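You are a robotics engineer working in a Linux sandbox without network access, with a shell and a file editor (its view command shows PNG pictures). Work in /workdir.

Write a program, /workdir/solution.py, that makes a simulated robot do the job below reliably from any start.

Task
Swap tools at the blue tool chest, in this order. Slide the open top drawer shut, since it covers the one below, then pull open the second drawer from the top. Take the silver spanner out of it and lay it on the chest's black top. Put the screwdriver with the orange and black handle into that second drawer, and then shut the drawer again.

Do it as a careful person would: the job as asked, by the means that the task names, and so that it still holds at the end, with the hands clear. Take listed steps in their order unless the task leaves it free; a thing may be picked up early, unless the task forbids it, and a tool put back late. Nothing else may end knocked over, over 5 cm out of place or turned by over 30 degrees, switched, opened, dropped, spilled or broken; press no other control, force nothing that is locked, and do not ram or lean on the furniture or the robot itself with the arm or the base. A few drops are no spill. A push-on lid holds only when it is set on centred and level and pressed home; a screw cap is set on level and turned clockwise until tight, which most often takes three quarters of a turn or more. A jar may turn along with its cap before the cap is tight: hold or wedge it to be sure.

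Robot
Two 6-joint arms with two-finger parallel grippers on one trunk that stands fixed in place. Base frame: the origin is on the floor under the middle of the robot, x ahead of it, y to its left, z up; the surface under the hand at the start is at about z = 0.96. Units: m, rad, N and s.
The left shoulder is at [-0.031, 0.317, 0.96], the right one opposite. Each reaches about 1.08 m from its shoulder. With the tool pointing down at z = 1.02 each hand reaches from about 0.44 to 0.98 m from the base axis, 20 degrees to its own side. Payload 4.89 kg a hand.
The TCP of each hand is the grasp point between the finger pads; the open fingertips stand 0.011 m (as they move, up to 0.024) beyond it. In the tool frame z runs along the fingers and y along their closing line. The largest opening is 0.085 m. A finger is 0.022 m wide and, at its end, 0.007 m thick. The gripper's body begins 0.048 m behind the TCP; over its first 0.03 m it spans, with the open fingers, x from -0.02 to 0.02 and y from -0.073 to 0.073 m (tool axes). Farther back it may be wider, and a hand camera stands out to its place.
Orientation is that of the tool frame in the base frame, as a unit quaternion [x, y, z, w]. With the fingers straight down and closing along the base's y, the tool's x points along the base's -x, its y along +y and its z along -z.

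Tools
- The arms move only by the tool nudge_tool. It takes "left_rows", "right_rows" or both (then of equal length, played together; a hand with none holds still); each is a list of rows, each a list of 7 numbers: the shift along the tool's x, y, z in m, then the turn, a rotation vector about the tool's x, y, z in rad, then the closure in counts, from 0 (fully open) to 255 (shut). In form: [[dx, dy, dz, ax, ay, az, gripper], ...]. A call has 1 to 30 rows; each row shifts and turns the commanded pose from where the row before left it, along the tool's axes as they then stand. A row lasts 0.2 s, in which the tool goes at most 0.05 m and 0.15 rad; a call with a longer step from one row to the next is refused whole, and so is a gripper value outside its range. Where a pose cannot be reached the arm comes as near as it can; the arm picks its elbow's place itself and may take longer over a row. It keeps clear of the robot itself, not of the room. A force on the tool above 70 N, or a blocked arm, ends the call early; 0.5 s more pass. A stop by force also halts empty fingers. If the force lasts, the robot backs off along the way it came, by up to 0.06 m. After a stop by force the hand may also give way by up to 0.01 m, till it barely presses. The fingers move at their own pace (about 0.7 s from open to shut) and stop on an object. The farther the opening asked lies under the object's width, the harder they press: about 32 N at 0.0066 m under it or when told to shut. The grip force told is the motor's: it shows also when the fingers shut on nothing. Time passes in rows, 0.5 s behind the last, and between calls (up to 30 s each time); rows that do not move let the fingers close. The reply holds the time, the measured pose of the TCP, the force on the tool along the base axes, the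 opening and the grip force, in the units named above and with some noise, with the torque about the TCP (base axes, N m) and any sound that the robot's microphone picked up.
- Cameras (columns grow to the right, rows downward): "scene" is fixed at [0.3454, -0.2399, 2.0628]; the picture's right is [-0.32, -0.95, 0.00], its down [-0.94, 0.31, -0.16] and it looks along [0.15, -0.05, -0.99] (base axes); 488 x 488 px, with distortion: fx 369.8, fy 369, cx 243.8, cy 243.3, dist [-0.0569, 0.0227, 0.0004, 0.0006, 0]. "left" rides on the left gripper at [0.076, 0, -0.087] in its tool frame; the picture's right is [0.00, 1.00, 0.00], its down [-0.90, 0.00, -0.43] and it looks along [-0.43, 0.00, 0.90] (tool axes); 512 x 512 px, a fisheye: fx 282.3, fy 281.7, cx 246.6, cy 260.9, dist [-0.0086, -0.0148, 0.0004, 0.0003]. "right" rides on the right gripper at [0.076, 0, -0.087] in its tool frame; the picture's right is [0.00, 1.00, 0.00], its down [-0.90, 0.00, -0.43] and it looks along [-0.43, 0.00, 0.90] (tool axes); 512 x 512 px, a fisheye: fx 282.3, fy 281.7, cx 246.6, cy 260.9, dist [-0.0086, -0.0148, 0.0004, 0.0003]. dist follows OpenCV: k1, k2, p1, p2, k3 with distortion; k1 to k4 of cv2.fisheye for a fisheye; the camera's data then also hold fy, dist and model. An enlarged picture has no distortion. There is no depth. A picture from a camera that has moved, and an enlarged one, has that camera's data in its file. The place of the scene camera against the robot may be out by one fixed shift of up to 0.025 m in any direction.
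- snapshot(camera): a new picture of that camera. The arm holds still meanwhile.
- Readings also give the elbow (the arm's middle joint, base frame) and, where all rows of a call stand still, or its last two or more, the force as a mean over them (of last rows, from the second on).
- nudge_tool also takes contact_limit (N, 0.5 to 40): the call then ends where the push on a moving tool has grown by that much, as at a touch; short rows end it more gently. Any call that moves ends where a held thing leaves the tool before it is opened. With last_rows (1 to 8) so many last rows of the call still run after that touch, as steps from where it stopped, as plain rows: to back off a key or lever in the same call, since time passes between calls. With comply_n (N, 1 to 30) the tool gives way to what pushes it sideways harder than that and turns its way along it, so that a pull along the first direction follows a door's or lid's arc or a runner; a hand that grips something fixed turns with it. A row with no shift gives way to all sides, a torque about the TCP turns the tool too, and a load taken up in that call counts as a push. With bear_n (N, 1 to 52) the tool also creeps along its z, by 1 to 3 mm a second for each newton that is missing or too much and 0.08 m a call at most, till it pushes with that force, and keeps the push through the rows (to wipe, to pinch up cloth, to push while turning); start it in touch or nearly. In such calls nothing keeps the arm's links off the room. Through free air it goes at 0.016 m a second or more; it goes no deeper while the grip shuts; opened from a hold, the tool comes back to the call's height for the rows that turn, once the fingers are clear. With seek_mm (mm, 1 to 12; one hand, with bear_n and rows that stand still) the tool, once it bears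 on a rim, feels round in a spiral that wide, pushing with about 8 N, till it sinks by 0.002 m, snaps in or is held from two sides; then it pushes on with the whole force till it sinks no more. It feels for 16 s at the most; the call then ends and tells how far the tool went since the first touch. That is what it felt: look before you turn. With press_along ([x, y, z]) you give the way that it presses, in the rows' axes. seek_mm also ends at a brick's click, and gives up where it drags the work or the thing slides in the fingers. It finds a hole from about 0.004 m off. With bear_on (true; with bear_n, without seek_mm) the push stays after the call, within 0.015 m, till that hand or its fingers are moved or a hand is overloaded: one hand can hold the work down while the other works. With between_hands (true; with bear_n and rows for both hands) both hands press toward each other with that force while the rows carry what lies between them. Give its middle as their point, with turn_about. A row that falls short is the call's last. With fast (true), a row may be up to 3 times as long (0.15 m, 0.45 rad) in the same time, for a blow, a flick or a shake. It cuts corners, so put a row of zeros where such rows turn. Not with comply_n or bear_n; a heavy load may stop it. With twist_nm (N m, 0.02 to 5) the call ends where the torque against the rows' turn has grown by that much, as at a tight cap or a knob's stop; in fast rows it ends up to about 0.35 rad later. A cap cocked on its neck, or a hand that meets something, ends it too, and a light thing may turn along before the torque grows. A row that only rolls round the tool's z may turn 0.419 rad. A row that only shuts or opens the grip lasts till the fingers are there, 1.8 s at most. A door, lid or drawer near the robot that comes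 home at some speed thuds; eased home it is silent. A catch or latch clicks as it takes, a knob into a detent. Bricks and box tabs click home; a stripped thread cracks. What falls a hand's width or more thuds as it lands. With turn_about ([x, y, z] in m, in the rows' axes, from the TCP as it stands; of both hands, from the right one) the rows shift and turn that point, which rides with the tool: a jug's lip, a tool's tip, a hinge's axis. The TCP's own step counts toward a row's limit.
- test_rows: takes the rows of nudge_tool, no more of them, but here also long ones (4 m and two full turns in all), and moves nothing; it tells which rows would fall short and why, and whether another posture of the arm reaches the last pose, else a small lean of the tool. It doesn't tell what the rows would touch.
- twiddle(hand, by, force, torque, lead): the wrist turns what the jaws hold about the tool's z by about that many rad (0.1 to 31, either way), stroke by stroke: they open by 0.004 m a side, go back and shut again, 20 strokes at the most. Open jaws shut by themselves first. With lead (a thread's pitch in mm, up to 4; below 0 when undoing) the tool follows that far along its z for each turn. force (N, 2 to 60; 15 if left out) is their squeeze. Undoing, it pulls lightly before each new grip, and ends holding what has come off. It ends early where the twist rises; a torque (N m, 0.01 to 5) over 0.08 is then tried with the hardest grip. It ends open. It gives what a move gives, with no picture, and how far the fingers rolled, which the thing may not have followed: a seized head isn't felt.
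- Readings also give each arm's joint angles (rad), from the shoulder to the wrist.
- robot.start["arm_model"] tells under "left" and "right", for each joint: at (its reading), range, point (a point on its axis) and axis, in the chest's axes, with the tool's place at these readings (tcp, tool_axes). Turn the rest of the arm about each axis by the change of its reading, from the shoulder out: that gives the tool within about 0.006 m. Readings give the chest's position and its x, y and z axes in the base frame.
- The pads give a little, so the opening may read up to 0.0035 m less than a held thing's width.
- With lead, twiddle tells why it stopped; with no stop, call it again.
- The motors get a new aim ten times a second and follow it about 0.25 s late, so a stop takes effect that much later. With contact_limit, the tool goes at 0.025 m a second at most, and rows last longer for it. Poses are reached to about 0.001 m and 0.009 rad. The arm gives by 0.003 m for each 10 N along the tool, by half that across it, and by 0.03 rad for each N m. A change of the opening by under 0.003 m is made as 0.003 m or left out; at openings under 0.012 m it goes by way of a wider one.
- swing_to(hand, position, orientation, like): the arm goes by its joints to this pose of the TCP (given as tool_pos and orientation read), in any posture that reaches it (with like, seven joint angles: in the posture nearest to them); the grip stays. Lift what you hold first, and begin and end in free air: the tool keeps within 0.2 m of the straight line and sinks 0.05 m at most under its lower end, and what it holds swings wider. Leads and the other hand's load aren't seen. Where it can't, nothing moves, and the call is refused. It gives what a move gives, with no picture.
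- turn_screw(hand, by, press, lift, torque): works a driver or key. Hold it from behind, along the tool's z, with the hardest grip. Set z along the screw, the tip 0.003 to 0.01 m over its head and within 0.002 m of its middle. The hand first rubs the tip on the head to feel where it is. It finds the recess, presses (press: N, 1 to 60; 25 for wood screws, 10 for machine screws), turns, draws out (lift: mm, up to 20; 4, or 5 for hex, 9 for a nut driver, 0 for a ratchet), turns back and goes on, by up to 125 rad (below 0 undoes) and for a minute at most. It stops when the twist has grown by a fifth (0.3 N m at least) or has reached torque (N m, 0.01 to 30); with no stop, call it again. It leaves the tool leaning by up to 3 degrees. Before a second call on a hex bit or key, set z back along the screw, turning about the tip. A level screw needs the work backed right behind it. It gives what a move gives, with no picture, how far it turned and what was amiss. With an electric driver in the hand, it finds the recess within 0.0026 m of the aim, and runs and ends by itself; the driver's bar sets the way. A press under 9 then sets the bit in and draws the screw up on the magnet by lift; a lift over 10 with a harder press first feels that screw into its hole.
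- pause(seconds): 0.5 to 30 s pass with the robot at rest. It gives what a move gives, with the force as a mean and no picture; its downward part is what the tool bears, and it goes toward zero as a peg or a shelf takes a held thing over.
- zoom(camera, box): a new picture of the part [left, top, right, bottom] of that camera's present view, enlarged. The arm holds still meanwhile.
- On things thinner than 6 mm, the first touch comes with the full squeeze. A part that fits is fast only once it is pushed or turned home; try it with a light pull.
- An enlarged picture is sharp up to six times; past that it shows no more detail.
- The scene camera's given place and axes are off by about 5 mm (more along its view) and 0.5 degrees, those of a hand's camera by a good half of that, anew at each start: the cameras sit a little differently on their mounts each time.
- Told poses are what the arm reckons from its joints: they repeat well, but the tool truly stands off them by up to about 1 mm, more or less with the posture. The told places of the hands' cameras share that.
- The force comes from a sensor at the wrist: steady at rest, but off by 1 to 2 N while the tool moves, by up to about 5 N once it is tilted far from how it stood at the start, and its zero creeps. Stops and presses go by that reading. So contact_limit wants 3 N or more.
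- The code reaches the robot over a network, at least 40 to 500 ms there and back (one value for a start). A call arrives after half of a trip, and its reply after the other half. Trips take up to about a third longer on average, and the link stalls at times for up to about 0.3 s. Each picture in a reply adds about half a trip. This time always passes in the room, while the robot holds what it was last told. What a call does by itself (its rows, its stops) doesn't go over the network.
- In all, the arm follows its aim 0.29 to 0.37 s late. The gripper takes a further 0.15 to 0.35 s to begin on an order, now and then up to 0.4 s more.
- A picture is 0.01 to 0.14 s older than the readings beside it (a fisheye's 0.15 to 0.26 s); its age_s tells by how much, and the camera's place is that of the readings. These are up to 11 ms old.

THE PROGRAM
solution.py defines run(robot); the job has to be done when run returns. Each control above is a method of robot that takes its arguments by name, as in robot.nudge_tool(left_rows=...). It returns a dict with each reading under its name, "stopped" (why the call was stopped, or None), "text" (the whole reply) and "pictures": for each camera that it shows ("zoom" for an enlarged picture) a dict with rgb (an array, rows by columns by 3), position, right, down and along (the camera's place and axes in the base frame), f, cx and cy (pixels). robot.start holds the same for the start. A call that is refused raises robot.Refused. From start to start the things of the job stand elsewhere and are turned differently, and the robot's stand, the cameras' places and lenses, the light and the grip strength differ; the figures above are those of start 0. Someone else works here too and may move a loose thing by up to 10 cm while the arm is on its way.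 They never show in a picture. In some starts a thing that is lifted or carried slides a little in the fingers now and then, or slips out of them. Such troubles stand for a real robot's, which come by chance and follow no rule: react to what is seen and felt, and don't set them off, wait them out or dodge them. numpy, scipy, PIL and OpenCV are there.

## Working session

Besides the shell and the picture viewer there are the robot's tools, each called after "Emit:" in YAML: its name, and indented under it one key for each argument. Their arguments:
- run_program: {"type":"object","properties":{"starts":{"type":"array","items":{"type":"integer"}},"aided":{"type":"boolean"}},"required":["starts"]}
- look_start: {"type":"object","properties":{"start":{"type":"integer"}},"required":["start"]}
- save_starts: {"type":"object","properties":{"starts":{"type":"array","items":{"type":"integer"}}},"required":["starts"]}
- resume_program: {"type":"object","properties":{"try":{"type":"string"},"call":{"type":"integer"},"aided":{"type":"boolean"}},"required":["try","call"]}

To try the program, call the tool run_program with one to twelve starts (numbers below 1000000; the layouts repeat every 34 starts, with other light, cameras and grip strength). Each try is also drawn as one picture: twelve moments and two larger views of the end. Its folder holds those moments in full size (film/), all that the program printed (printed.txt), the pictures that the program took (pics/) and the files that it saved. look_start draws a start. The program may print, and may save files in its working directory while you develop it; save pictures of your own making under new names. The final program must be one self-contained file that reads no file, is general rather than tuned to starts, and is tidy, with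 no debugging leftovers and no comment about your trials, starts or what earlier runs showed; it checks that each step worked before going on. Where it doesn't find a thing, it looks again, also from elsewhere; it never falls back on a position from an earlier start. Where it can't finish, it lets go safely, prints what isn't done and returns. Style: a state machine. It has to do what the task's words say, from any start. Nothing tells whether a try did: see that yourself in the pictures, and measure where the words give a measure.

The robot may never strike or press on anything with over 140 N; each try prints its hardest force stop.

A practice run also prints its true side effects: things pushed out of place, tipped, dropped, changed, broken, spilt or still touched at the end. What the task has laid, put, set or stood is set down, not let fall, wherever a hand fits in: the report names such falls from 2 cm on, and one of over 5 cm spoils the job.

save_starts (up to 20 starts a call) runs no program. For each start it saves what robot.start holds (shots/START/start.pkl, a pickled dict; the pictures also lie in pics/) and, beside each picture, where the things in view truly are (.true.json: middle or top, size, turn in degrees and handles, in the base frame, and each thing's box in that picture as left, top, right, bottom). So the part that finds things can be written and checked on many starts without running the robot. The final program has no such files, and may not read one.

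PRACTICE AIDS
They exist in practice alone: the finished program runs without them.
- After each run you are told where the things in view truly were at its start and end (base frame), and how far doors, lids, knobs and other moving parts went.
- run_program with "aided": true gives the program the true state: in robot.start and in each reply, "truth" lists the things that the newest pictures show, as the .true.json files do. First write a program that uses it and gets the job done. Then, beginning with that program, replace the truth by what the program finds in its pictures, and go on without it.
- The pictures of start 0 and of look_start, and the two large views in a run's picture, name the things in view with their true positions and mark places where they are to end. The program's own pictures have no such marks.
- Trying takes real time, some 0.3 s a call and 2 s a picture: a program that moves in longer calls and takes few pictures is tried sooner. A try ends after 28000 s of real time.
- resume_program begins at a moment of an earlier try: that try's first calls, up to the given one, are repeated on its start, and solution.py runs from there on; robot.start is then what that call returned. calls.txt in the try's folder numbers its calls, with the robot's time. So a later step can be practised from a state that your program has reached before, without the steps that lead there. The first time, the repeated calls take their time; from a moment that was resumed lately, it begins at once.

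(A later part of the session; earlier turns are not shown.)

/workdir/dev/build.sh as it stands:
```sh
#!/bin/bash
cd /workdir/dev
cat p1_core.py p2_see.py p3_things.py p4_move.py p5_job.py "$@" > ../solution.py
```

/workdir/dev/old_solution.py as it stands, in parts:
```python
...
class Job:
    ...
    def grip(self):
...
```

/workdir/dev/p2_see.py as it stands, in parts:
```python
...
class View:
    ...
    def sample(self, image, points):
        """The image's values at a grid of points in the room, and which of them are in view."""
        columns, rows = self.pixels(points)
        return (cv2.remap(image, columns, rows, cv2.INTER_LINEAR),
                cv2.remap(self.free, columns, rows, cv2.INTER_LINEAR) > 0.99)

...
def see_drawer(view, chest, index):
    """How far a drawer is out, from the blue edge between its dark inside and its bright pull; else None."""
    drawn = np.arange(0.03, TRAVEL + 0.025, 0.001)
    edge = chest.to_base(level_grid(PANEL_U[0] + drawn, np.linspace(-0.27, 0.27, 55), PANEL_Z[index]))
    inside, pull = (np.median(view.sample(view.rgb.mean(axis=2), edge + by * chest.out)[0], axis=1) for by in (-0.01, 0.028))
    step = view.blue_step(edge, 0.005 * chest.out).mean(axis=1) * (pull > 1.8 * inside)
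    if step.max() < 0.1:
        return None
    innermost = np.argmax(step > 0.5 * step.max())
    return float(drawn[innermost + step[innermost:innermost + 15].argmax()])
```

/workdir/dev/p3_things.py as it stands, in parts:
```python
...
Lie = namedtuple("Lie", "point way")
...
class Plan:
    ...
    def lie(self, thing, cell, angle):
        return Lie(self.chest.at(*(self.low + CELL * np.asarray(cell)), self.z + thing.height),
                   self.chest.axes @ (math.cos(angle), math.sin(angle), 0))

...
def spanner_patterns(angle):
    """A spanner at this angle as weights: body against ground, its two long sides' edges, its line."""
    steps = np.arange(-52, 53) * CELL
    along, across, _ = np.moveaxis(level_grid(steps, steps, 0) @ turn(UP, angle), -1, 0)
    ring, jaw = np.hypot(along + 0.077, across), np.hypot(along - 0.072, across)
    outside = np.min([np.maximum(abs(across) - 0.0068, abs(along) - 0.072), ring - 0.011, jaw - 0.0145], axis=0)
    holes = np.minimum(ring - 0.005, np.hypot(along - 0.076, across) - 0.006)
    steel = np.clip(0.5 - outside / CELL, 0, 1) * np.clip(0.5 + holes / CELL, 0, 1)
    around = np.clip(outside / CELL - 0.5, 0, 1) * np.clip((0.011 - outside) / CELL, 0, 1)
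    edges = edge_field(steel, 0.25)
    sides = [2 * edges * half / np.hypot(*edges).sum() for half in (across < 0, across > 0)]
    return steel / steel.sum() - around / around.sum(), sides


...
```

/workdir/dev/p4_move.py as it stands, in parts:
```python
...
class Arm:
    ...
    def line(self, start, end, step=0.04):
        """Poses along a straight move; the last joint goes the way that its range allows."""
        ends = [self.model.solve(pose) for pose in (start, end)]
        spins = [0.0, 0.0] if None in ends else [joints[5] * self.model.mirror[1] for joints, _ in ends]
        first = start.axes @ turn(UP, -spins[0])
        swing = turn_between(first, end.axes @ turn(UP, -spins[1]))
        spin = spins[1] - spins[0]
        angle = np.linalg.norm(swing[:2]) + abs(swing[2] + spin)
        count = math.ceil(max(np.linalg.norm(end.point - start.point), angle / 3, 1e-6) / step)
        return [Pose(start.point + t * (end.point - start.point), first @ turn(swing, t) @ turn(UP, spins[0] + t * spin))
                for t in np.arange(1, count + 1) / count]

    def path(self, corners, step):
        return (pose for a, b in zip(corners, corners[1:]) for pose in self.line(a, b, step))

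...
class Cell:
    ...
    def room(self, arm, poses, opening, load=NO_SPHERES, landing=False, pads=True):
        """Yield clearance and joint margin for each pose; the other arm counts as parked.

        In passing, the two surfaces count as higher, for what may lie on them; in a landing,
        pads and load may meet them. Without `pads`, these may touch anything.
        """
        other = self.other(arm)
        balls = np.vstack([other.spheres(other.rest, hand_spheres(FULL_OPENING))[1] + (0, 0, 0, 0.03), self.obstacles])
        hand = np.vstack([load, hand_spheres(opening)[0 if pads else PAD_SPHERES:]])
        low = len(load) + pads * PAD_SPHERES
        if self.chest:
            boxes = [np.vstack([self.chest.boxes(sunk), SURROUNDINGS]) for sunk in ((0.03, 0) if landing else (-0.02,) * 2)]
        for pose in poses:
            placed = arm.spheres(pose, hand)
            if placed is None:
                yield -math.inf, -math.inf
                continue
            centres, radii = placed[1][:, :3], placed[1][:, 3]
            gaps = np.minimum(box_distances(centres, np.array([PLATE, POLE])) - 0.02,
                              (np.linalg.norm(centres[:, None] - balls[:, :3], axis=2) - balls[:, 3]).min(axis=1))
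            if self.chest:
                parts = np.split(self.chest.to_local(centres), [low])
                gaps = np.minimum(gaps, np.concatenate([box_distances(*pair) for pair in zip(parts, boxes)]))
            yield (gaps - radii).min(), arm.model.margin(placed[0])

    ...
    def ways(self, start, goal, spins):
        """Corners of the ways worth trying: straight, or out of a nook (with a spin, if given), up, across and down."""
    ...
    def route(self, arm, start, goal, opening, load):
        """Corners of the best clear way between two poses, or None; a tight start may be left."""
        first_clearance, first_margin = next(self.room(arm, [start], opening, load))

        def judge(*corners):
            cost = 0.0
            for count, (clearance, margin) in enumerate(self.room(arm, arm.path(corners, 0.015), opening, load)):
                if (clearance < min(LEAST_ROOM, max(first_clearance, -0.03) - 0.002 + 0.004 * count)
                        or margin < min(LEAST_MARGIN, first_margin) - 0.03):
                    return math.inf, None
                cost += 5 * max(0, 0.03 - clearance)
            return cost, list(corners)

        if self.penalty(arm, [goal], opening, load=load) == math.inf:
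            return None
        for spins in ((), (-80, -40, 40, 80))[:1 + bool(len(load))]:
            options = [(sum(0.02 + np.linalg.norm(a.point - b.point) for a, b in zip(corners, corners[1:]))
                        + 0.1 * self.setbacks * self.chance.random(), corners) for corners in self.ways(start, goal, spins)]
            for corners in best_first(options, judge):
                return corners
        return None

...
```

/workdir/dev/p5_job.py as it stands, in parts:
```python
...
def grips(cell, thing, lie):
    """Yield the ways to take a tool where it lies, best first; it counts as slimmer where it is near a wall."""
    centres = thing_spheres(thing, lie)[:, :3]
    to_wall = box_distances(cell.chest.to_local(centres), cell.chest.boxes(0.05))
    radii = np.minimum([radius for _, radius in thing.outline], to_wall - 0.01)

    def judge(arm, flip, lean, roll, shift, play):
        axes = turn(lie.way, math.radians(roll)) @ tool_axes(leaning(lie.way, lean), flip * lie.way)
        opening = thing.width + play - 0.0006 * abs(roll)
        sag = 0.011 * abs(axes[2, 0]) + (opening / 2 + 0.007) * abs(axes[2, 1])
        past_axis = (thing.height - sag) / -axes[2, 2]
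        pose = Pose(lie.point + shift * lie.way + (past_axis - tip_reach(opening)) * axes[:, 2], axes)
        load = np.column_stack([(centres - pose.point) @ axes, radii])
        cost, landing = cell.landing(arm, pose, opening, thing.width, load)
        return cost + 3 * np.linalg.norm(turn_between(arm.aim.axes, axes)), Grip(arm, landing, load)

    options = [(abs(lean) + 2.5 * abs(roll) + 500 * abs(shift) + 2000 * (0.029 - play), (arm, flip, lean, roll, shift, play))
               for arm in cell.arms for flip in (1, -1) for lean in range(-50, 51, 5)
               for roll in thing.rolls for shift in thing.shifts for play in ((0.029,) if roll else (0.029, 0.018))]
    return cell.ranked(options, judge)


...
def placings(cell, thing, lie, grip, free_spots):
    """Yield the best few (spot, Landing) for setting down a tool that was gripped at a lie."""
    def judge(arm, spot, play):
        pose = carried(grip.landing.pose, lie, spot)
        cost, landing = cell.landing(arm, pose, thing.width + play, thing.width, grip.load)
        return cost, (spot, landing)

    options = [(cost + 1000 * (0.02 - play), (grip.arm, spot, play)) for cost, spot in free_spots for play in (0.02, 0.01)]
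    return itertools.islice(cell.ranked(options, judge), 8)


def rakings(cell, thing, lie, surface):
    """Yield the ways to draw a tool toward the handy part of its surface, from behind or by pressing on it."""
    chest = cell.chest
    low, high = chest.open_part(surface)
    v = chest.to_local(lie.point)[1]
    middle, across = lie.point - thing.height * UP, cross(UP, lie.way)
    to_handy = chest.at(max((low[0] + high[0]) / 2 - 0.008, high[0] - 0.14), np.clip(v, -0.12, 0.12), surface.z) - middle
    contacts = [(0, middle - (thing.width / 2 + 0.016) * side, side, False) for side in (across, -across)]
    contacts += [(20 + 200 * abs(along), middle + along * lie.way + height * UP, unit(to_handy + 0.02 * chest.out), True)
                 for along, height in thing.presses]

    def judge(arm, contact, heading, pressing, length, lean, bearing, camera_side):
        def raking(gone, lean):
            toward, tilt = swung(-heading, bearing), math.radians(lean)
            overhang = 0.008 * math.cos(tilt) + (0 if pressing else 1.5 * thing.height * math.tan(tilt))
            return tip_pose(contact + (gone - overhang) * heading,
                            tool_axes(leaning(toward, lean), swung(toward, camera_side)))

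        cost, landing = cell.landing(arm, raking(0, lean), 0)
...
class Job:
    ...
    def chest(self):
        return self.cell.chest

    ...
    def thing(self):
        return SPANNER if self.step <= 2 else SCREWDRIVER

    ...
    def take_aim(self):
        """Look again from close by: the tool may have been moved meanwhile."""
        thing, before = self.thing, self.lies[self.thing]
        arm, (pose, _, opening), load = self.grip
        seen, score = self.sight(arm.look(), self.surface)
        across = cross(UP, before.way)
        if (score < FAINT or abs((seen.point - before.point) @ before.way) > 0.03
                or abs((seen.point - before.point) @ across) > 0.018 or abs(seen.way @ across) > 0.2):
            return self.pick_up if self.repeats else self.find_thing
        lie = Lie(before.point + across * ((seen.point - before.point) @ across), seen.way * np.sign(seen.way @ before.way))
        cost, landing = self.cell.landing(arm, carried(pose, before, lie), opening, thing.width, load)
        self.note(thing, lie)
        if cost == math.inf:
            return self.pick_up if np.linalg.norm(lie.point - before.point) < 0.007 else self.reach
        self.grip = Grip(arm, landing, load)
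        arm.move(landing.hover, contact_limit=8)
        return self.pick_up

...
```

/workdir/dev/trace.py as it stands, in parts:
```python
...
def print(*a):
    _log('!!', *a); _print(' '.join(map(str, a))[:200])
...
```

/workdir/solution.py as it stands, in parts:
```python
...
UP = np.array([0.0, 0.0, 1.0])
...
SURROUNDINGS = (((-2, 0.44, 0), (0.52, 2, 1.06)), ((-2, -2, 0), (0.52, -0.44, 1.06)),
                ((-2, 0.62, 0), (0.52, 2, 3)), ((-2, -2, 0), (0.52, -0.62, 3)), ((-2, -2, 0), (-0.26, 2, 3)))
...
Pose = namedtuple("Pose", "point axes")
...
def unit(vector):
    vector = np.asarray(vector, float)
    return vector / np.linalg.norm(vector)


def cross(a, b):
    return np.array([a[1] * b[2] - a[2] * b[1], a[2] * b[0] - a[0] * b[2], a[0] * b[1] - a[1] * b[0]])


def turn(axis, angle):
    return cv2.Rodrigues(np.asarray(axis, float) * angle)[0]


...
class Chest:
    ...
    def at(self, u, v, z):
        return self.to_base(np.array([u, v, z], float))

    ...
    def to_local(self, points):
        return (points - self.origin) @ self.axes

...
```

```bash
cd /workdir/dev; python3 - <<'E'
def rep(f,old,new):
    s=open(f).read(); assert s.count(old)==1,(f,old); open(f,'w').write(s.replace(old,new))
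rep('p2_see.py',"""    inside, pull = (np.median(view.sample(view.rgb.mean(axis=2), edge + by * chest.out)[0], axis=1) for by in (-0.01, 0.028))
""","""    grey = view.rgb.mean(axis=2)
    inside, pull = (np.median(view.sample(grey, edge + by * chest.out)[0], axis=1) for by in (-0.01, 0.028))
""")
rep('p4_move.py',"""        return [Pose(start.point + t * (end.point - start.point), first @ turn(swing, t) @ turn(UP, spins[0] + t * spin))
                for t in np.arange(1, count + 1) / count]
""","""        return [Pose(start.point + t * (end.point - start.point),
                     first @ turn(swing, t) @ turn(UP, spins[0] + t * spin)) for t in np.arange(1, count + 1) / count]
""")
rep('p4_move.py',"""            boxes = [np.vstack([self.chest.boxes(sunk), SURROUNDINGS]) for sunk in ((0.03, 0) if landing else (-0.02,) * 2)]
""","""            sinkings = (0.03, 0) if landing else (-0.02, -0.02)
            boxes = [np.vstack([self.chest.boxes(sunk), SURROUNDINGS]) for sunk in sinkings]
""")
rep('p4_move.py',"""                        + 0.1 * self.setbacks * self.chance.random(), corners) for corners in self.ways(start, goal, spins)]
""","""                        + 0.1 * self.setbacks * self.chance.random(), corners)
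                       for corners in self.ways(start, goal, spins)]
""")
rep('p5_job.py',"""    options = [(abs(lean) + 2.5 * abs(roll) + 500 * abs(shift) + 2000 * (0.029 - play), (arm, flip, lean, roll, shift, play))
""","""    options = [(abs(lean) + 2.5 * abs(roll) + 500 * abs(shift) + 2000 * (0.029 - play),
                (arm, flip, lean, roll, shift, play))
""")
rep('p5_job.py',"""    options = [(cost + 1000 * (0.02 - play), (grip.arm, spot, play)) for cost, spot in free_spots for play in (0.02, 0.01)]
""","""    options = [(cost + 1000 * (0.02 - play), (grip.arm, spot, play))
               for cost, spot in free_spots for play in (0.02, 0.01)]
""")
rep('p5_job.py',"""    v = chest.to_local(lie.point)[1]
    middle, across = lie.point - thing.height * UP, cross(UP, lie.way)
    to_handy = chest.at(max((low[0] + high[0]) / 2 - 0.008, high[0] - 0.14), np.clip(v, -0.12, 0.12), surface.z) - middle
""","""    middle, across = lie.point - thing.height * UP, cross(UP, lie.way)
    handy_u = max((low[0] + high[0]) / 2 - 0.008, high[0] - 0.14)
    to_handy = chest.at(handy_u, np.clip(chest.to_local(middle)[1], -0.12, 0.12), surface.z) - middle
""")
rep('p5_job.py',"""    contacts += [(20 + 200 * abs(along), middle + along * lie.way + height * UP, unit(to_handy + 0.02 * chest.out), True)
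                 for along, height in thing.presses]
""","""    contacts += [(20 + 200 * abs(along), middle + along * lie.way + height * UP,
                  unit(to_handy + 0.02 * chest.out), True) for along, height in thing.presses]
""")
rep('p5_job.py',"""        lie = Lie(before.point + across * ((seen.point - before.point) @ across), seen.way * np.sign(seen.way @ before.way))
""","""        lie = Lie(before.point + across * ((seen.point - before.point) @ across),
                  seen.way * np.sign(seen.way @ before.way))
""")
rep('p3_things.py','''"""A spanner at this angle as weights: body against ground, its two long sides' edges, its line."""''',
'''"""A spanner at this angle as weights: its body against the ground, and the edges of its two long sides."""''')
E
./build.sh; awk 'length>120' ../solution.py | wc -l; wc -l ../solution.py; python3 -c "
import sys; sys.path.insert(0,'/workdir'); import solution"; ./build.sh trace.py
```

```text
0
1402 ../solution.py
```

Emit:
run_program:
  starts: [46,47,48,49,50,51,52,53,68,102,136,170]
  aided: true

```text
start 46: the program ran to its end; ended at 296 s after 174 calls; force stops 0; side effects: none; picture: runs/018_start46/film.png
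truly, at the start (base frame, m): top tool chest drawer middle [0.699, 0.05, 0.872], slid to 0.12 (shut 0.0, open 0.375); tool chest top top [0.918, 0.05, 0.96], turned -90.0 degrees; cross screwdriver middle [0.763, 0.02, 0.975], turned 98.0 degrees
truly, at the end (base frame, m): top tool chest drawer middle [0.819, 0.05, 0.872], slid to -0.0 (shut 0.0, open 0.375); second tool chest drawer middle [0.819, 0.05, 0.779], slid to -0.0 (shut 0.0, open 0.375); spanner middle [0.852, -0.195, 0.964], turned 16.0 degrees; tool chest top top [0.918, 0.05, 0.96], turned -90.0 degrees; cross screwdriver middle [0.923, 0.01, 0.774], turned 92.0 degrees; vice screw bar middle [0.458, -0.58, 0.926], turned to -0.0 degrees (shut 0.0, open 200.0); vice jaw middle [0.533, -0.58, 0.95], slid to -0.0 (shut 0.0, open 0.08)
truly, parts that move: top tool chest drawer slides from 0 (shut) to 375 (open) mm: 120 at the start, -0 to 120 on the way, -0 at the end; vice screw bar turns from 0 (shut) to 200 (open) degrees: -0 at the start, -0 to -0 on the way, -0 at the end; vice jaw slides from 0 (shut) to 80 (open) mm: -0 at the start, -0 to -0 on the way, -0 at the end; fifth tool chest drawer slides from 0 (shut) to 375 (open) mm: 0 at the start, 0 to 0 on the way, 0 at the end; second tool chest drawer slides from 0 (shut) to 375 (open) mm: 375 at the start, -0 to 375 on the way, -0 at the end; third tool chest drawer slides from 0 (shut) to 375 (open) mm: 0 at the start, 0 to 0 on the way, 0 at the end
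The spanner: it slipped out of the fingers.
The spanner was not between the fingers.
The spanner: it slipped out of the fingers.
Done.

start 47: the program ran to its end; ended at 370 s after 242 calls; force stops 0; side effects: none; picture: runs/018_start47/film.png
truly, at the start (base frame, m): top tool chest drawer middle [0.699, 0.1, 0.872], slid to 0.12 (shut 0.0, open 0.375); tool chest top top [0.918, 0.1, 0.96], turned -90.0 degrees; cross screwdriver middle [0.899, 0.113, 0.975], turned -115.0 degrees
truly, at the end (base frame, m): top tool chest drawer middle [0.819, 0.1, 0.872], slid to -0.0 (shut 0.0, open 0.375); second tool chest drawer middle [0.445, 0.1, 0.779], slid to 0.3739 (shut 0.0, open 0.375); spanner middle [0.821, 0.289, 0.964], turned -134.0 degrees; tool chest top top [0.918, 0.1, 0.96], turned -90.0 degrees; cross screwdriver middle [0.467, 0.142, 0.774], turned -121.0 degrees; second tool chest drawer inside top [0.535, 0.1, 0.759], turned -90.0 degrees; vice screw bar middle [0.458, -0.53, 0.926], turned to -0.0 degrees (shut 0.0, open 200.0); vice jaw middle [0.533, -0.53, 0.95], slid to -0.0 (shut 0.0, open 0.08)
truly, parts that move: top tool chest drawer slides from 0 (shut) to 375 (open) mm: 120 at the start, -0 to 120 on the way, -0 at the end; vice screw bar turns from 0 (shut) to 200 (open) degrees: -0 at the start, -0 to -0 on the way, -0 at the end; vice jaw slides from 0 (shut) to 80 (open) mm: -0 at the start, -0 to -0 on the way, -0 at the end; fourth tool chest drawer slides from 0 (shut) to 375 (open) mm: 0 at the start, 0 to 0 on the way, 0 at the end; fifth tool chest drawer slides from 0 (shut) to 375 (open) mm: 0 at the start, 0 to 0 on the way, 0 at the end; second tool chest drawer slides from 0 (shut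) to 375 (open) mm: 375 at the start, 373.9 to 375 on the way, 373.9 at the end; third tool chest drawer slides from 0 (shut) to 375 (open) mm: 0 at the start, 0 to 0 on the way, 0 at the end
The screwdriver: it slipped out of the fingers.
The screwdriver: it slipped out of the fingers.
While trying to put the screwdriver into the second drawer: the screwdriver met something on its way down.
While trying to put the screwdriver into the second drawer: the screwdriver met something on its way down.
While trying to put the screwdriver into the second drawer: the screwdriver met something on its way down.
While trying to put the screwdriver into the second drawer: the screwdriver met something on its way down.
While trying to put the screwdriver into the second drawer: the screwdriver met something on its way down.
While trying to put the screwdriver into the second drawer: the screwdriver met something on its way down.
While trying to put the screwdriver into the second drawer: the screwdriver met something on its way down.
While trying to put the screwdriver into the second drawer: the screwdriver met something on its way down.
While trying to put the screwdriver into the second drawer: the screwdriver met something on its way down.
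While trying to put the screwdriver into the second drawer: the screwdriver met something on its way down.
While trying to put the screwdriver into the second drawer: the screwdriver met something on its way down.
While trying to put the screwdriver into the second drawer: the screwdriver met something on its way down.
While trying to put the screwdriver into the second drawer: the screwdriver met something on its way down.
Not done: put the screwdriver into the second drawer; shut the second drawer.

start 48: the program ran to its end; ended at 275 s after 138 calls; force stops 0; side effects: none; picture: runs/018_start48/film.png
truly, at the start (base frame, m): top tool chest drawer middle [0.749, 0.1, 0.872], slid to 0.12 (shut 0.0, open 0.375); tool chest top top [0.968, 0.1, 0.96], turned -90.0 degrees; cross screwdriver middle [0.861, 0.181, 0.975], turned -89.0 degrees
truly, at the end (base frame, m): top tool chest drawer middle [0.869, 0.1, 0.872], slid to -0.0 (shut 0.0, open 0.375); second tool chest drawer middle [0.869, 0.1, 0.779], slid to -0.0 (shut 0.0, open 0.375); spanner middle [0.878, 0.383, 0.964], turned 1.0 degrees; tool chest top top [0.968, 0.1, 0.96], turned -90.0 degrees; vice screw bar middle [0.508, -0.53, 0.926], turned to -0.0 degrees (shut 0.0, open 200.0); vice jaw middle [0.582, -0.53, 0.95], slid to -0.0 (shut 0.0, open 0.08)
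truly, parts that move: top tool chest drawer slides from 0 (shut) to 375 (open) mm: 120 at the start, -0 to 120 on the way, -0 at the end; vice screw bar turns from 0 (shut) to 200 (open) degrees: -0 at the start, -0 to -0 on the way, -0 at the end; vice jaw slides from 0 (shut) to 80 (open) mm: -0 at the start, -0 to -0 on the way, -0 at the end; fourth tool chest drawer slides from 0 (shut) to 375 (open) mm: 0 at the start, 0 to 0 on the way, 0 at the end; fifth tool chest drawer slides from 0 (shut) to 375 (open) mm: 0 at the start, 0 to 0 on the way, 0 at the end; second tool chest drawer slides from 0 (shut) to 375 (open) mm: 375 at the start, -0 to 375 on the way, -0 at the end; third tool chest drawer slides from 0 (shut) to 375 (open) mm: 0 at the start, 0 to 0 on the way, 0 at the end
The spanner: it slipped out of the fingers.
Done.

start 49: the program ran to its end; ended at 233 s after 117 calls; force stops 0; side effects: none; picture: runs/018_start49/film.png
truly, at the start (base frame, m): top tool chest drawer middle [0.699, 0.05, 0.872], slid to 0.12 (shut 0.0, open 0.375); tool chest top top [0.918, 0.05, 0.96], turned -90.0 degrees; cross screwdriver middle [0.931, -0.116, 0.975], turned 138.0 degrees
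truly, at the end (base frame, m): top tool chest drawer middle [0.819, 0.05, 0.872], slid to -0.0 (shut 0.0, open 0.375); second tool chest drawer middle [0.819, 0.05, 0.779], slid to -0.0 (shut 0.0, open 0.375); spanner middle [0.762, 0.005, 0.964], turned 90.0 degrees; tool chest top top [0.918, 0.05, 0.96], turned -90.0 degrees; cross screwdriver middle [0.879, -0.085, 0.774], turned 134.0 degrees; vice screw bar middle [0.458, -0.58, 0.926], turned to -0.0 degrees (shut 0.0, open 200.0); vice jaw middle [0.532, -0.58, 0.95], slid to -0.0 (shut 0.0, open 0.08)
truly, parts that move: top tool chest drawer slides from 0 (shut) to 375 (open) mm: 120 at the start, -0 to 120 on the way, -0 at the end; vice screw bar turns from 0 (shut) to 200 (open) degrees: -0 at the start, -0 to -0 on the way, -0 at the end; vice jaw slides from 0 (shut) to 80 (open) mm: -0 at the start, -0 to -0 on the way, -0 at the end; second tool chest drawer slides from 0 (shut) to 375 (open) mm: 375 at the start, -0 to 375 on the way, -0 at the end; third tool chest drawer slides from 0 (shut) to 375 (open) mm: 0 at the start, 0 to 0 on the way, 0 at the end
Done.

start 50: the program ran to its end; ended at 232 s after 123 calls; force stops 0; side effects: none; picture: runs/018_start50/film.png
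truly, at the start (base frame, m): top tool chest drawer middle [0.749, 0.1, 0.872], slid to 0.12 (shut 0.0, open 0.375); tool chest top top [0.968, 0.1, 0.96], turned -90.0 degrees; cross screwdriver middle [0.867, 0.017, 0.975], turned -34.0 degrees
truly, at the end (base frame, m): top tool chest drawer middle [0.869, 0.1, 0.872], slid to 0.0 (shut 0.0, open 0.375); second tool chest drawer middle [0.869, 0.1, 0.779], slid to -0.0 (shut 0.0, open 0.375); spanner middle [0.843, -0.143, 0.964], turned -29.0 degrees; tool chest top top [0.968, 0.1, 0.96], turned -90.0 degrees; vice screw bar middle [0.508, -0.53, 0.926], turned to -0.0 degrees (shut 0.0, open 200.0); vice jaw middle [0.582, -0.53, 0.95], slid to -0.0 (shut 0.0, open 0.08)
truly, parts that move: top tool chest drawer slides from 0 (shut) to 375 (open) mm: 120 at the start, -0 to 120 on the way, 0 at the end; vice screw bar turns from 0 (shut) to 200 (open) degrees: -0 at the start, -0 to -0 on the way, -0 at the end; vice jaw slides from 0 (shut) to 80 (open) mm: -0 at the start, -0 to -0 on the way, -0 at the end; fourth tool chest drawer slides from 0 (shut) to 375 (open) mm: 0 at the start, 0 to 0 on the way, 0 at the end; fifth tool chest drawer slides from 0 (shut) to 375 (open) mm: 0 at the start, 0 to 0 on the way, 0 at the end; second tool chest drawer slides from 0 (shut) to 375 (open) mm: 375 at the start, -0 to 375 on the way, -0 at the end; third tool chest drawer slides from 0 (shut) to 375 (open) mm: 0 at the start, 0 to 0 on the way, 0 at the end
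Done.

start 51: the program ran to its end; ended at 298 s after 183 calls; force stops 0; side effects: none; picture: runs/018_start51/film.png
truly, at the start (base frame, m): top tool chest drawer middle [0.699, 0.0, 0.872], slid to 0.12 (shut 0.0, open 0.375); tool chest top top [0.918, 0.0, 0.96], turned -90.0 degrees; cross screwdriver middle [0.8, 0.082, 0.975], turned 170.0 degrees; flat screwdriver middle [0.691, -0.135, 0.867], turned -90.0 degrees
truly, at the end (base frame, m): top tool chest drawer middle [0.819, 0.0, 0.872], slid to -0.0 (shut 0.0, open 0.375); second tool chest drawer middle [0.819, 0.0, 0.779], slid to -0.0 (shut 0.0, open 0.375); spanner middle [0.851, -0.2, 0.964], turned 151.0 degrees; tool chest top top [0.918, 0.0, 0.96], turned -90.0 degrees
truly, parts that move: top tool chest drawer slides from 0 (shut) to 375 (open) mm: 120 at the start, -0 to 120 on the way, -0 at the end; fifth tool chest drawer slides from 0 (shut) to 375 (open) mm: 0 at the start, 0 to 0 on the way, 0 at the end; second tool chest drawer slides from 0 (shut) to 375 (open) mm: 375 at the start, -0 to 375 on the way, -0 at the end; third tool chest drawer slides from 0 (shut) to 375 (open) mm: 0 at the start, 0 to 0 on the way, 0 at the end
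The screwdriver: it slipped out of the fingers.
The screwdriver: it slipped out of the fingers.
The screwdriver: it slipped out of the fingers.
Done.

start 52: the program ran to its end; ended at 247 s after 122 calls; force stops 0; side effects: none; picture: runs/018_start52/film.png
truly, at the start (base frame, m): top tool chest drawer middle [0.699, 0.1, 0.872], slid to 0.12 (shut 0.0, open 0.375); tool chest top top [0.918, 0.1, 0.96], turned -90.0 degrees; cross screwdriver middle [0.791, 0.119, 0.975], turned 28.0 degrees
truly, at the end (base frame, m): top tool chest drawer middle [0.819, 0.1, 0.872], slid to -0.0 (shut 0.0, open 0.375); second tool chest drawer middle [0.819, 0.1, 0.779], slid to -0.0 (shut 0.0, open 0.375); spanner middle [0.857, 0.34, 0.964], turned -179.0 degrees; tool chest top top [0.918, 0.1, 0.96], turned -90.0 degrees; vice screw bar middle [0.458, -0.53, 0.926], turned to -0.0 degrees (shut 0.0, open 200.0); vice jaw middle [0.532, -0.53, 0.95], slid to -0.0 (shut 0.0, open 0.08)
truly, parts that move: top tool chest drawer slides from 0 (shut) to 375 (open) mm: 120 at the start, -0 to 120 on the way, -0 at the end; vice screw bar turns from 0 (shut) to 200 (open) degrees: -0 at the start, -0 to -0 on the way, -0 at the end; vice jaw slides from 0 (shut) to 80 (open) mm: -0 at the start, -0 to -0 on the way, -0 at the end; fifth tool chest drawer slides from 0 (shut) to 375 (open) mm: 0 at the start, 0 to 0 on the way, 0 at the end; second tool chest drawer slides from 0 (shut) to 375 (open) mm: 375 at the start, -0 to 375 on the way, -0 at the end; third tool chest drawer slides from 0 (shut) to 375 (open) mm: 0 at the start, 0 to 0 on the way, 0 at the end
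Done.

start 53: the program ran to its end; ended at 262 s after 140 calls; force stops 0; side effects: none; picture: runs/018_start53/film.png
truly, at the start (base frame, m): top tool chest drawer middle [0.699, 0.05, 0.872], slid to 0.12 (shut 0.0, open 0.375); tool chest top top [0.918, 0.05, 0.96], turned -90.0 degrees; cross screwdriver middle [0.786, 0.079, 0.975], turned 108.0 degrees
truly, at the end (base frame, m): top tool chest drawer middle [0.819, 0.05, 0.872], slid to -0.0 (shut 0.0, open 0.375); second tool chest drawer middle [0.819, 0.05, 0.779], slid to -0.0 (shut 0.0, open 0.375); spanner middle [0.858, -0.199, 0.964], turned -14.0 degrees; tool chest top top [0.918, 0.05, 0.96], turned -90.0 degrees; vice screw bar middle [0.458, -0.58, 0.926], turned to -0.0 degrees (shut 0.0, open 200.0); vice jaw middle [0.533, -0.58, 0.95], slid to -0.0 (shut 0.0, open 0.08)
truly, parts that move: top tool chest drawer slides from 0 (shut) to 375 (open) mm: 120 at the start, -0 to 120 on the way, -0 at the end; vice screw bar turns from 0 (shut) to 200 (open) degrees: -0 at the start, -0 to -0 on the way, -0 at the end; vice jaw slides from 0 (shut) to 80 (open) mm: -0 at the start, -0 to -0 on the way, -0 at the end; fourth tool chest drawer slides from 0 (shut) to 375 (open) mm: 0 at the start, 0 to 0 on the way, 0 at the end; fifth tool chest drawer slides from 0 (shut) to 375 (open) mm: 0 at the start, 0 to 0 on the way, 0 at the end; second tool chest drawer slides from 0 (shut) to 375 (open) mm: 375 at the start, -0 to 375 on the way, -0 at the end; third tool chest drawer slides from 0 (shut) to 375 (open) mm: 0 at the start, 0 to 0 on the way, 0 at the end
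The spanner: it slipped out of the fingers.
Done.

start 68: the program ran to its end; ended at 301 s after 155 calls; force stops 0; side effects: none; picture: runs/018_start68/film.png
truly, at the start (base frame, m): top tool chest drawer middle [0.53, -0.459, 0.872], slid to 0.12 (shut 0.0, open 0.375); tool chest top top [0.684, -0.614, 0.96], turned -135.0 degrees; cross screwdriver middle [0.66, -0.687, 0.975], turned 139.0 degrees
truly, at the end (base frame, m): top tool chest drawer middle [0.615, -0.544, 0.872], slid to -0.0 (shut 0.0, open 0.375); second tool chest drawer middle [0.615, -0.544, 0.779], slid to -0.0 (shut 0.0, open 0.375); spanner middle [0.721, -0.448, 0.964], turned -165.0 degrees; tool chest top top [0.684, -0.614, 0.96], turned -135.0 degrees; cross screwdriver middle [0.542, -0.548, 0.774], turned -134.0 degrees
truly, parts that move: top tool chest drawer slides from 0 (shut) to 375 (open) mm: 120 at the start, -0 to 120 on the way, -0 at the end; third tool chest drawer slides from 0 (shut) to 375 (open) mm: 0 at the start, 0 to 0 on the way, 0 at the end; fourth tool chest drawer slides from 0 (shut) to 375 (open) mm: 0 at the start, 0 to 0 on the way, 0 at the end; fifth tool chest drawer slides from 0 (shut) to 375 (open) mm: 0 at the start, 0 to 0 on the way, 0 at the end; second tool chest drawer slides from 0 (shut) to 375 (open) mm: 195.6 at the start, -0 to 195.6 on the way, -0 at the end
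rake spanner ([0.239, -0.07, 0.762], 74)
Done.

start 102: the program ran to its end; ended at 299 s after 163 calls; force stops 0; side effects: none; picture: runs/018_start102/film.png
truly, at the start (base frame, m): top tool chest drawer middle [0.53, -0.459, 0.872], slid to 0.12 (shut 0.0, open 0.375); tool chest top top [0.684, -0.614, 0.96], turned -135.0 degrees; cross screwdriver middle [0.66, -0.687, 0.975], turned 139.0 degrees
truly, at the end (base frame, m): top tool chest drawer middle [0.615, -0.544, 0.872], slid to -0.0 (shut 0.0, open 0.375); second tool chest drawer middle [0.615, -0.544, 0.779], slid to -0.0 (shut 0.0, open 0.375); spanner middle [0.717, -0.447, 0.964], turned -164.0 degrees; tool chest top top [0.684, -0.614, 0.96], turned -135.0 degrees; cross screwdriver middle [0.611, -0.473, 0.774], turned 46.0 degrees
truly, parts that move: top tool chest drawer slides from 0 (shut) to 375 (open) mm: 120 at the start, -0 to 120 on the way, -0 at the end; third tool chest drawer slides from 0 (shut) to 375 (open) mm: 0 at the start, 0 to 0 on the way, 0 at the end; fourth tool chest drawer slides from 0 (shut) to 375 (open) mm: 0 at the start, 0 to 0 on the way, 0 at the end; fifth tool chest drawer slides from 0 (shut) to 375 (open) mm: 0 at the start, 0 to 0 on the way, 0 at the end; second tool chest drawer slides from 0 (shut) to 375 (open) mm: 195.5 at the start, -0 to 195.5 on the way, -0 at the end
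rake spanner ([0.24, -0.064, 0.762], 76)
rake spanner ([0.24, -0.064, 0.762], 78)
While trying to shut the second drawer: the left arm was stopped on its way.
Done.

start 136: the program ran to its end; ended at 288 s after 141 calls; force stops 0; side effects: none; picture: runs/018_start136/film.png
truly, at the start (base frame, m): top tool chest drawer middle [0.53, -0.459, 0.872], slid to 0.12 (shut 0.0, open 0.375); tool chest top top [0.684, -0.614, 0.96], turned -135.0 degrees; cross screwdriver middle [0.66, -0.687, 0.975], turned 139.0 degrees
truly, at the end (base frame, m): top tool chest drawer middle [0.615, -0.544, 0.872], slid to -0.0 (shut 0.0, open 0.375); second tool chest drawer middle [0.615, -0.544, 0.779], slid to -0.0 (shut 0.0, open 0.375); spanner middle [0.72, -0.444, 0.964], turned -164.0 degrees; tool chest top top [0.684, -0.614, 0.96], turned -135.0 degrees; cross screwdriver middle [0.587, -0.517, 0.774], turned 45.0 degrees
truly, parts that move: top tool chest drawer slides from 0 (shut) to 375 (open) mm: 120 at the start, -0 to 120 on the way, -0 at the end; third tool chest drawer slides from 0 (shut) to 375 (open) mm: 0 at the start, 0 to 0 on the way, 0 at the end; fourth tool chest drawer slides from 0 (shut) to 375 (open) mm: 0 at the start, 0 to 0 on the way, 0 at the end; fifth tool chest drawer slides from 0 (shut) to 375 (open) mm: 0 at the start, 0 to 0 on the way, 0 at the end; second tool chest drawer slides from 0 (shut) to 375 (open) mm: 195.6 at the start, -0 to 195.6 on the way, -0 at the end
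rake spanner ([0.245, -0.064, 0.762], 76)
Done.

start 170: the program ran to its end; ended at 321 s after 142 calls; force stops 0; side effects: none; picture: runs/018_start170/film.png
truly, at the start (base frame, m): top tool chest drawer middle [0.53, -0.459, 0.872], slid to 0.12 (shut 0.0, open 0.375); tool chest top top [0.684, -0.614, 0.96], turned -135.0 degrees; cross screwdriver middle [0.66, -0.687, 0.975], turned 139.0 degrees
truly, at the end (base frame, m): top tool chest drawer middle [0.615, -0.544, 0.872], slid to -0.0 (shut 0.0, open 0.375); second tool chest drawer middle [0.615, -0.544, 0.779], slid to -0.0 (shut 0.0, open 0.375); spanner middle [0.72, -0.446, 0.964], turned -164.0 degrees; tool chest top top [0.684, -0.614, 0.96], turned -135.0 degrees; cross screwdriver middle [0.613, -0.483, 0.774], turned 44.0 degrees
truly, parts that move: top tool chest drawer slides from 0 (shut) to 375 (open) mm: 120 at the start, -0 to 120 on the way, -0 at the end; third tool chest drawer slides from 0 (shut) to 375 (open) mm: 0 at the start, 0 to 0 on the way, 0 at the end; fourth tool chest drawer slides from 0 (shut) to 375 (open) mm: 0 at the start, 0 to 0 on the way, 0 at the end; fifth tool chest drawer slides from 0 (shut) to 375 (open) mm: 0 at the start, 0 to 0 on the way, 0 at the end; second tool chest drawer slides from 0 (shut) to 375 (open) mm: 195.6 at the start, -0 to 195.6 on the way, -0 at the end
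rake spanner ([0.242, -0.068, 0.762], 75)
Done.
```

```bash
cd /workdir/runs/018_start47; awk '/state find_thing screwdriver/{f=1} f' trace.txt | cut -c1-175 | sed 's/ (\(left\|right\) hand)//' | awk 'NR<=100' | tail -62; ls pics | tail -5
```

```text
    179.8 l 1  [-0.0016, -0.0598, 0.9856] F [0.4, 0.8, 0.7] w 0.0573  
    182.1 l 1  [-0.0016, -0.0598, 0.9857] F [0.8, 0.8, 0.3] w 0.0341  
    185.2 l 6 12 [0.0057, -0.0638, 1.0441] F [1.0, -0.3, -1.7] w 0.0341  
state carry screwdriver 185.2
    189.7 l 17  [0.4117, -0.0047, 1.0399] F [0.4, -0.2, -0.4] w 0.0341  
    192.0 l 8  [0.4126, -0.005, 0.8447] F [0.3, 0.7, 0.7] w 0.0189 STOP 8: the held thing left the tool; the comman 
    193.2 l 2  [0.4124, -0.005, 0.8446] F [0.6, 0.9, 0.3] w 0.0  
!! The screwdriver: it slipped out of the fingers.
state slipped screwdriver 193.2
state find_thing screwdriver 193.2
    196.3 l 11  [0.3829, 0.0002, 1.0654] F [-0.1, -0.6, 0.1] w 0.0  
    198.1 l 1  [0.383, 0.0001, 1.0653] F [-0.1, -0.2, 0.1] w 0.0853  
    199.0 l 1  [0.383, 0.0001, 1.0653] F [0.1, -0.3, 0.1] w 0.0853  
  sight screwdriver 0.759 ([0.41, -0.012, 0.774], 63) 1.0 truth (([0.404, -0.019, 0.774], 63), 22)
state reach screwdriver 199.0
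    200.9 l 1  [0.383, 0.0001, 1.0653] F [0.1, -0.1, -0.1] w 0.0623  
    203.7 l 10  [0.4099, -0.0117, 0.8378] F [0.9, 0.0, 0.7] w 0.0623  
state take_aim screwdriver 203.7
  grip left [ 0.  0. -1.] 0.062
    204.7 l 1  [0.4099, -0.0116, 0.8378] F [0.2, -0.1, 1.1] w 0.0623  
  sight screwdriver 0.759 ([0.408, -0.013, 0.774], 64) 1.0 truth (([0.404, -0.019, 0.774], 63), 22)
    205.9 l 1 8 [0.4088, -0.0115, 0.838] F [-0.2, -0.1, 1.2] w 0.0623  
state pick_up screwdriver 205.9
    208.7 l 3 5 [0.4095, -0.0116, 0.7853] F [0.0, -0.1, 0.7] w 0.0623  
    210.9 l 10 4 [0.4089, -0.0114, 0.7767] F [0.7, -0.1, 1.1] w 0.0623 STOP 8: touch by as much 
    211.9 l 1  [0.4092, -0.0115, 0.7805] F [0.1, 0.4, -0.1] w 0.0623  
    214.1 l 1  [0.409, -0.0115, 0.7817] F [-0.3, 0.2, 2.8] w 0.0332  
    217.2 l 6 12 [0.4091, -0.0115, 0.8378] F [0.0, 0.5, -0.8] w 0.0301  
state carry screwdriver 217.2
    218.6 l 2  [0.4035, -0.0001, 0.841] F [0.3, 0.4, -1.0] w 0.0301  
state set_down screwdriver 218.6
    221.2 l 3 5 [0.4035, -0.0003, 0.8035] F [-0.4, 0.4, 1.8] w 0.0288 STOP 3: touch by as much 
    222.4 l 2  [0.4035, -0.0004, 0.8035] F [0.2, 0.3, 0.4] w 0.0288  
    223.6 l 1 13 [0.4034, -0.0002, 0.8035] F [0.6, 0.6, 1.5] w 0.0288 STOP 1: touch by as much 
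    224.7 l 2  [0.4034, -0.0004, 0.8035] F [0.2, 0.6, 1.0] w 0.0288  
    225.9 l 2  [0.4041, 0.0005, 0.8414] F [0.8, -0.3, -1.4] w 0.0288  
!! While trying to put the screwdriver into the second drawer: the screwdriver met something on its way down.
state carry screwdriver 225.9
    227.1 l 1  [0.4243, -0.0, 0.8418] F [0.1, 0.8, -0.2] w 0.0288  
    228.2 l 1  [0.4395, 0.0003, 0.8417] F [0.4, 0.0, 0.0] w 0.0288  
    229.1 l 1  [0.4245, 0.0006, 0.8413] F [0.3, 0.7, -0.5] w 0.0288  
state set_down screwdriver 229.1
    231.7 l 3 5 [0.4243, 0.0006, 0.8037] F [0.2, -0.5, 2.0] w 0.0288 STOP 3: touch by as much 
    232.9 l 2  [0.4243, 0.0006, 0.8037] F [0.0, 0.0, 1.1] w 0.0288  
    234.1 l 1 13 [0.4241, 0.0009, 0.8036] F [0.2, 1.0, 1.5] w 0.0288 STOP 1: touch by as much 
    235.3 l 2  [0.4241, 0.0008, 0.8037] F [0.3, 0.7, 0.1] w 0.0288  
    236.4 l 2  [0.4252, -0.0001, 0.8413] F [0.3, -0.3, -0.8] w 0.0288  
!! While trying to put the screwdriver into the second drawer: the screwdriver met something on its way down.
state carry screwdriver 236.4
    238.2 l 4  [0.4245, -0.0003, 0.8416] F [0.6, -0.2, -0.9] w 0.0288  
    239.2 l 1  [0.4041, -0.0, 0.8414] F [0.2, 0.5, -0.8] w 0.0288  
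state set_down screwdriver 239.2
    241.8 l 3 5 [0.4039, 0.0001, 0.8036] F [0.0, 0.4, 1.3] w 0.0288 STOP 3: touch by as much 
    243.0 l 2  [0.4039, 0.0001, 0.8036] F [0.3, 0.4, -0.1] w 0.0288  
    244.2 l 1 13 [0.4039, 0.0003, 0.8035] F [0.1, 0.1, 0.5] w 0.0288 STOP 1: touch by as much 
    245.3 l 2  [0.4038, -0.0, 0.8036] F [0.6, 0.4, 0.4] w 0.0288  
    246.5 l 2  [0.4035, -0.0014, 0.8415] F [0.2, 0.5, -1.0] w 0.0288  
!! While trying to put the screwdriver into the second drawer: the screwdriver met something on its way down.
state carry screwdriver 246.5
    247.8 l 1  [0.4239, -0.0011, 0.8415] F [-0.3, 0.3, -0.2] w 0.0288  
    250.0 l 7  [0.3985, -0.001, 0.8413] F [-0.5, 0.1, -0.5] w 0.0288  
    250.9 l 1  [0.3836, -0.0004, 0.8419] F [0.0, -0.5, -0.5] w 0.0288  
124_left.png
141_left.json
141_left.png
147_left.json
147_left.png
```

```bash
cd /workdir/runs/018_start102; grep -B14 -A8 "stopped on its way" trace.txt | cut -c1-175; echo; awk '/state rake/{f=1} /state take_aim/{f=0} f' trace.txt | cut -c1-170
```

```text
    257.9 r 5  [0.3551, -0.0016, 1.0403] F [0.0, -0.2, -0.2] w 0.0528  
    261.4 r 14  [0.2928, -0.0007, 1.0654] F [-0.7, 0.4, 0.1] w 0.0528  
    262.8 r 1  [0.293, -0.0004, 1.0653] F [-0.5, 0.8, 0.3] w 0.0847  
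    263.7 r 1  [0.293, -0.0004, 1.0654] F [-0.6, 1.0, 0.2] w 0.0847  
  sight screwdriver 0.759 ([0.347, -0.004, 0.774], -89) 1.0 truth (([0.344, 0.006, 0.773], -88), 0)
state shut_second screwdriver 263.7
    266.3 r 8  [0.4205, 0.0318, 1.28] F [-0.5, 0.0, 0.4] w 0.0847  
    270.9 l 19  [0.5214, -0.0004, 0.8359] F [0.2, 0.9, -1.0] w 0.0  
    280.4 l 6 40 [0.3005, -0.0007, 0.8384] F [-1.7, 2.1, -2.5] w 0.0  
    283.6 l 17 20 [0.2829, -0.0011, 0.8394] F [-0.9, 1.8, -0.5] w 0.0 STOP 13 (left hand): touch by as muc ['heard: click']
    284.7 l 2  [0.3227, -0.0006, 0.8386] F [-0.2, 0.0, -1.7] w 0.0  
state check_shut screwdriver 284.7
    289.9 l 22  [0.9068, -0.4486, 1.2702] F [0.5, -0.5, 0.6] w 0.0  
    291.2 l 3  [0.8865, -0.4325, 1.2553] F [0.4, -0.1, -0.1] w 0.0  
!! While trying to shut the second drawer: the left arm was stopped on its way.
state check_shut screwdriver 291.2
    292.2 l 1  [0.9006, -0.4481, 1.2806] F [-0.1, -0.4, -0.3] w 0.0  
    294.6 r 8  [0.1945, 0.0006, 1.0908] F [-0.8, -0.1, -0.2] w 0.0847  
    295.5 r 1  [0.1949, 0.0008, 1.0663] F [-0.9, 0.3, 0.6] w 0.0847  
    296.3 r 1  [0.1948, 0.0009, 1.0663] F [-1.1, 0.1, 0.3] w 0.0847  
  drawer 1 None [0.0, 0.0]
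state withdraw screwdriver 296.3
    298.9 r 8  [0.4206, 0.0318, 1.2799] F [-0.6, -0.3, 0.1] w 0.0847  

state rake spanner 89.1
    97.2 r 1  [0.4148, 0.0006, 1.0487] F [-0.5, 0.0, 0.5] w 0.0  
    100.3 r 12  [0.3009, -0.0628, 0.8488] F [-0.6, 0.2, 1.9] w 0.0  
    103.8 r 4 5 [0.2556, -0.0628, 0.7942] F [0.3, -0.2, 1.3] w 0.0  
    105.7 r 9 4 [0.2498, -0.0632, 0.7881] F [-0.4, -0.2, 0.9] w 0.0 STOP 7 (right hand): touch by as muc 
    112.4 r 30 15 [0.2874, -0.0641, 0.7872] F [-0.3, 0.2, 0.5] w 0.0  
    117.3 r 21 15 [0.3178, -0.0645, 0.7841] F [-0.9, -0.2, 0.3] w 0.0  
    120.4 r 4 12 [0.3186, -0.0644, 0.8465] F [-0.1, 0.0, 0.1] w 0.0  
state find_thing spanner 120.4
    121.9 r 2  [0.3786, -0.0646, 0.8466] F [-0.7, 0.0, -0.3] w 0.0  
    124.2 r 8  [0.2935, -0.0006, 1.0657] F [0.0, 0.4, -0.7] w 0.0  
    126.0 r 1  [0.2934, -0.0007, 1.0654] F [-0.1, 0.0, -0.4] w 0.0851  
    126.9 r 1  [0.2934, -0.0007, 1.0654] F [0.0, 0.2, -0.5] w 0.0851  
  sight spanner 0.759 ([0.24, -0.066, 0.762], 78) 0.4 truth (([0.235, -0.068, 0.762], 75), 1)
    129.8 r 4  [0.415, -0.0005, 1.0479] F [-0.3, -0.1, 0.3] w 0.0851  
    130.7 r 1  [0.4147, -0.0004, 1.048] F [-0.5, -0.7, 0.6] w 0.0851  
  sight spanner 0.759 ([0.24, -0.064, 0.762], 78) 0.37 truth (([0.235, -0.068, 0.762], 75), 1)
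state reach spanner 130.7
state rake spanner 130.7
    138.3 r 1  [0.4147, -0.0004, 1.048] F [-0.4, -0.5, 0.3] w 0.0  
    141.4 r 12  [0.3067, -0.0297, 0.8488] F [-0.1, 0.4, 1.4] w 0.0  
    144.8 r 4 5 [0.2619, -0.0302, 0.7952] F [-0.7, 0.3, 1.4] w 0.0  
    146.7 r 9 4 [0.2554, -0.0297, 0.7886] F [0.4, 0.5, 2.3] w 0.0 STOP 7 (right hand): touch by as muc 
    153.4 r 30 15 [0.2948, -0.0302, 0.7899] F [0.9, -0.9, 5.4] w 0.0  
    158.3 r 21 15 [0.3253, -0.0301, 0.7881] F [1.9, -1.8, 7.8] w 0.0  
    161.3 r 3 12 [0.3272, -0.0289, 0.8441] F [-0.7, -0.3, -0.4] w 0.0  
state find_thing spanner 161.3
    162.5 r 1  [0.3414, -0.0294, 0.8442] F [-0.5, -0.1, 0.3] w 0.0  
    164.9 r 8  [0.2925, -0.0, 1.0661] F [-0.5, 0.1, -0.1] w 0.0  
    166.6 r 1  [0.2924, -0.0001, 1.0658] F [-0.5, 0.1, -0.1] w 0.0851  
    167.5 r 1  [0.2924, -0.0001, 1.0658] F [-0.4, 0.0, -0.2] w 0.0851  
  sight spanner 0.759 ([0.32, -0.07, 0.762], 69) 0.73 truth (([0.318, -0.068, 0.762], 69), 1)
state reach spanner 167.5
    172.9 r 1  [0.2924, -0.0001, 1.0658] F [-0.6, -0.1, -0.1] w 0.043  
    176.4 r 14  [0.3458, -0.0427, 1.0402] F [-0.2, -0.9, 1.0] w 0.043  
    178.0 r 5  [0.3469, -0.043, 0.844] F [-0.4, -0.1, 1.1] w 0.043  
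    179.3 r 1 12 [0.3309, -0.0434, 0.8439] F [-1.0, -0.2, 0.3] w 0.043  
```

```bash
cd /workdir/runs/018_start47; ls film; python3 - <<'E'
from PIL import Image
import glob
fs=sorted(glob.glob('film/*.png'))
print(fs)
ims=[Image.open(f).convert('RGB') for f in fs[-6:-2]]
W=Image.new('RGB',(sum(i.width for i in ims[:2]),ims[0].height*2))
for k,i in enumerate(ims): W.paste(i,((k%2)*ims[0].width,(k//2)*ims[0].height))
W.save('/tmp/a.png'); print(W.size)
E
tail -12 trace.txt | cut -c1-170
```

```text
00_0s.png
01_26s.png
02_44s.png
03_76s.png
04_94s.png
05_123s.png
06_147s.png
07_182s.png
08_217s.png
09_268s.png
10_316s.png
11_370s.png
['film/00_0s.png', 'film/01_26s.png', 'film/02_44s.png', 'film/03_76s.png', 'film/04_94s.png', 'film/05_123s.png', 'film/06_147s.png', 'film/07_182s.png', 'film/08_217s.png', 'film/09_268s.png', 'film/10_316s.png', 'film/11_370s.png']
(1280, 800)
    354.8 l 2  [0.4242, -0.0859, 0.8052] F [0.4, 0.6, 0.6] w 0.0279  
    356.0 l 2  [0.4243, -0.0859, 0.8414] F [-0.2, -0.7, -0.8] w 0.0279  
!! While trying to put the screwdriver into the second drawer: the screwdriver met something on its way down.
state withdraw screwdriver 356.0
    358.5 l 23 5 [0.424, -0.0856, 0.805] F [-0.7, 0.0, 1.2] w 0.0279 STOP 3 (left hand): touch by as much 
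    359.7 l 2  [0.424, -0.0856, 0.805] F [-0.4, 0.1, 0.2] w 0.0279  
    361.1 l 1  [0.424, -0.0857, 0.805] F [-0.7, -0.3, 0.2] w 0.0484  
    363.4 l 2 12 [0.4242, -0.0857, 0.8446] F [0.3, 0.5, -0.4] w 0.0484  
    364.7 l 2  [0.4841, -0.086, 0.845] F [0.5, -0.2, -0.3] w 0.0484  
    367.3 l 9  [0.485, -0.0871, 1.17] F [-0.3, -0.4, -0.1] w 0.0484  
    369.9 l 9  [0.5547, -0.2477, 1.2796] F [0.1, 0.0, -0.2] w 0.0484  
!! Not done: put the screwdriver into the second drawer; shut the second drawer.
```

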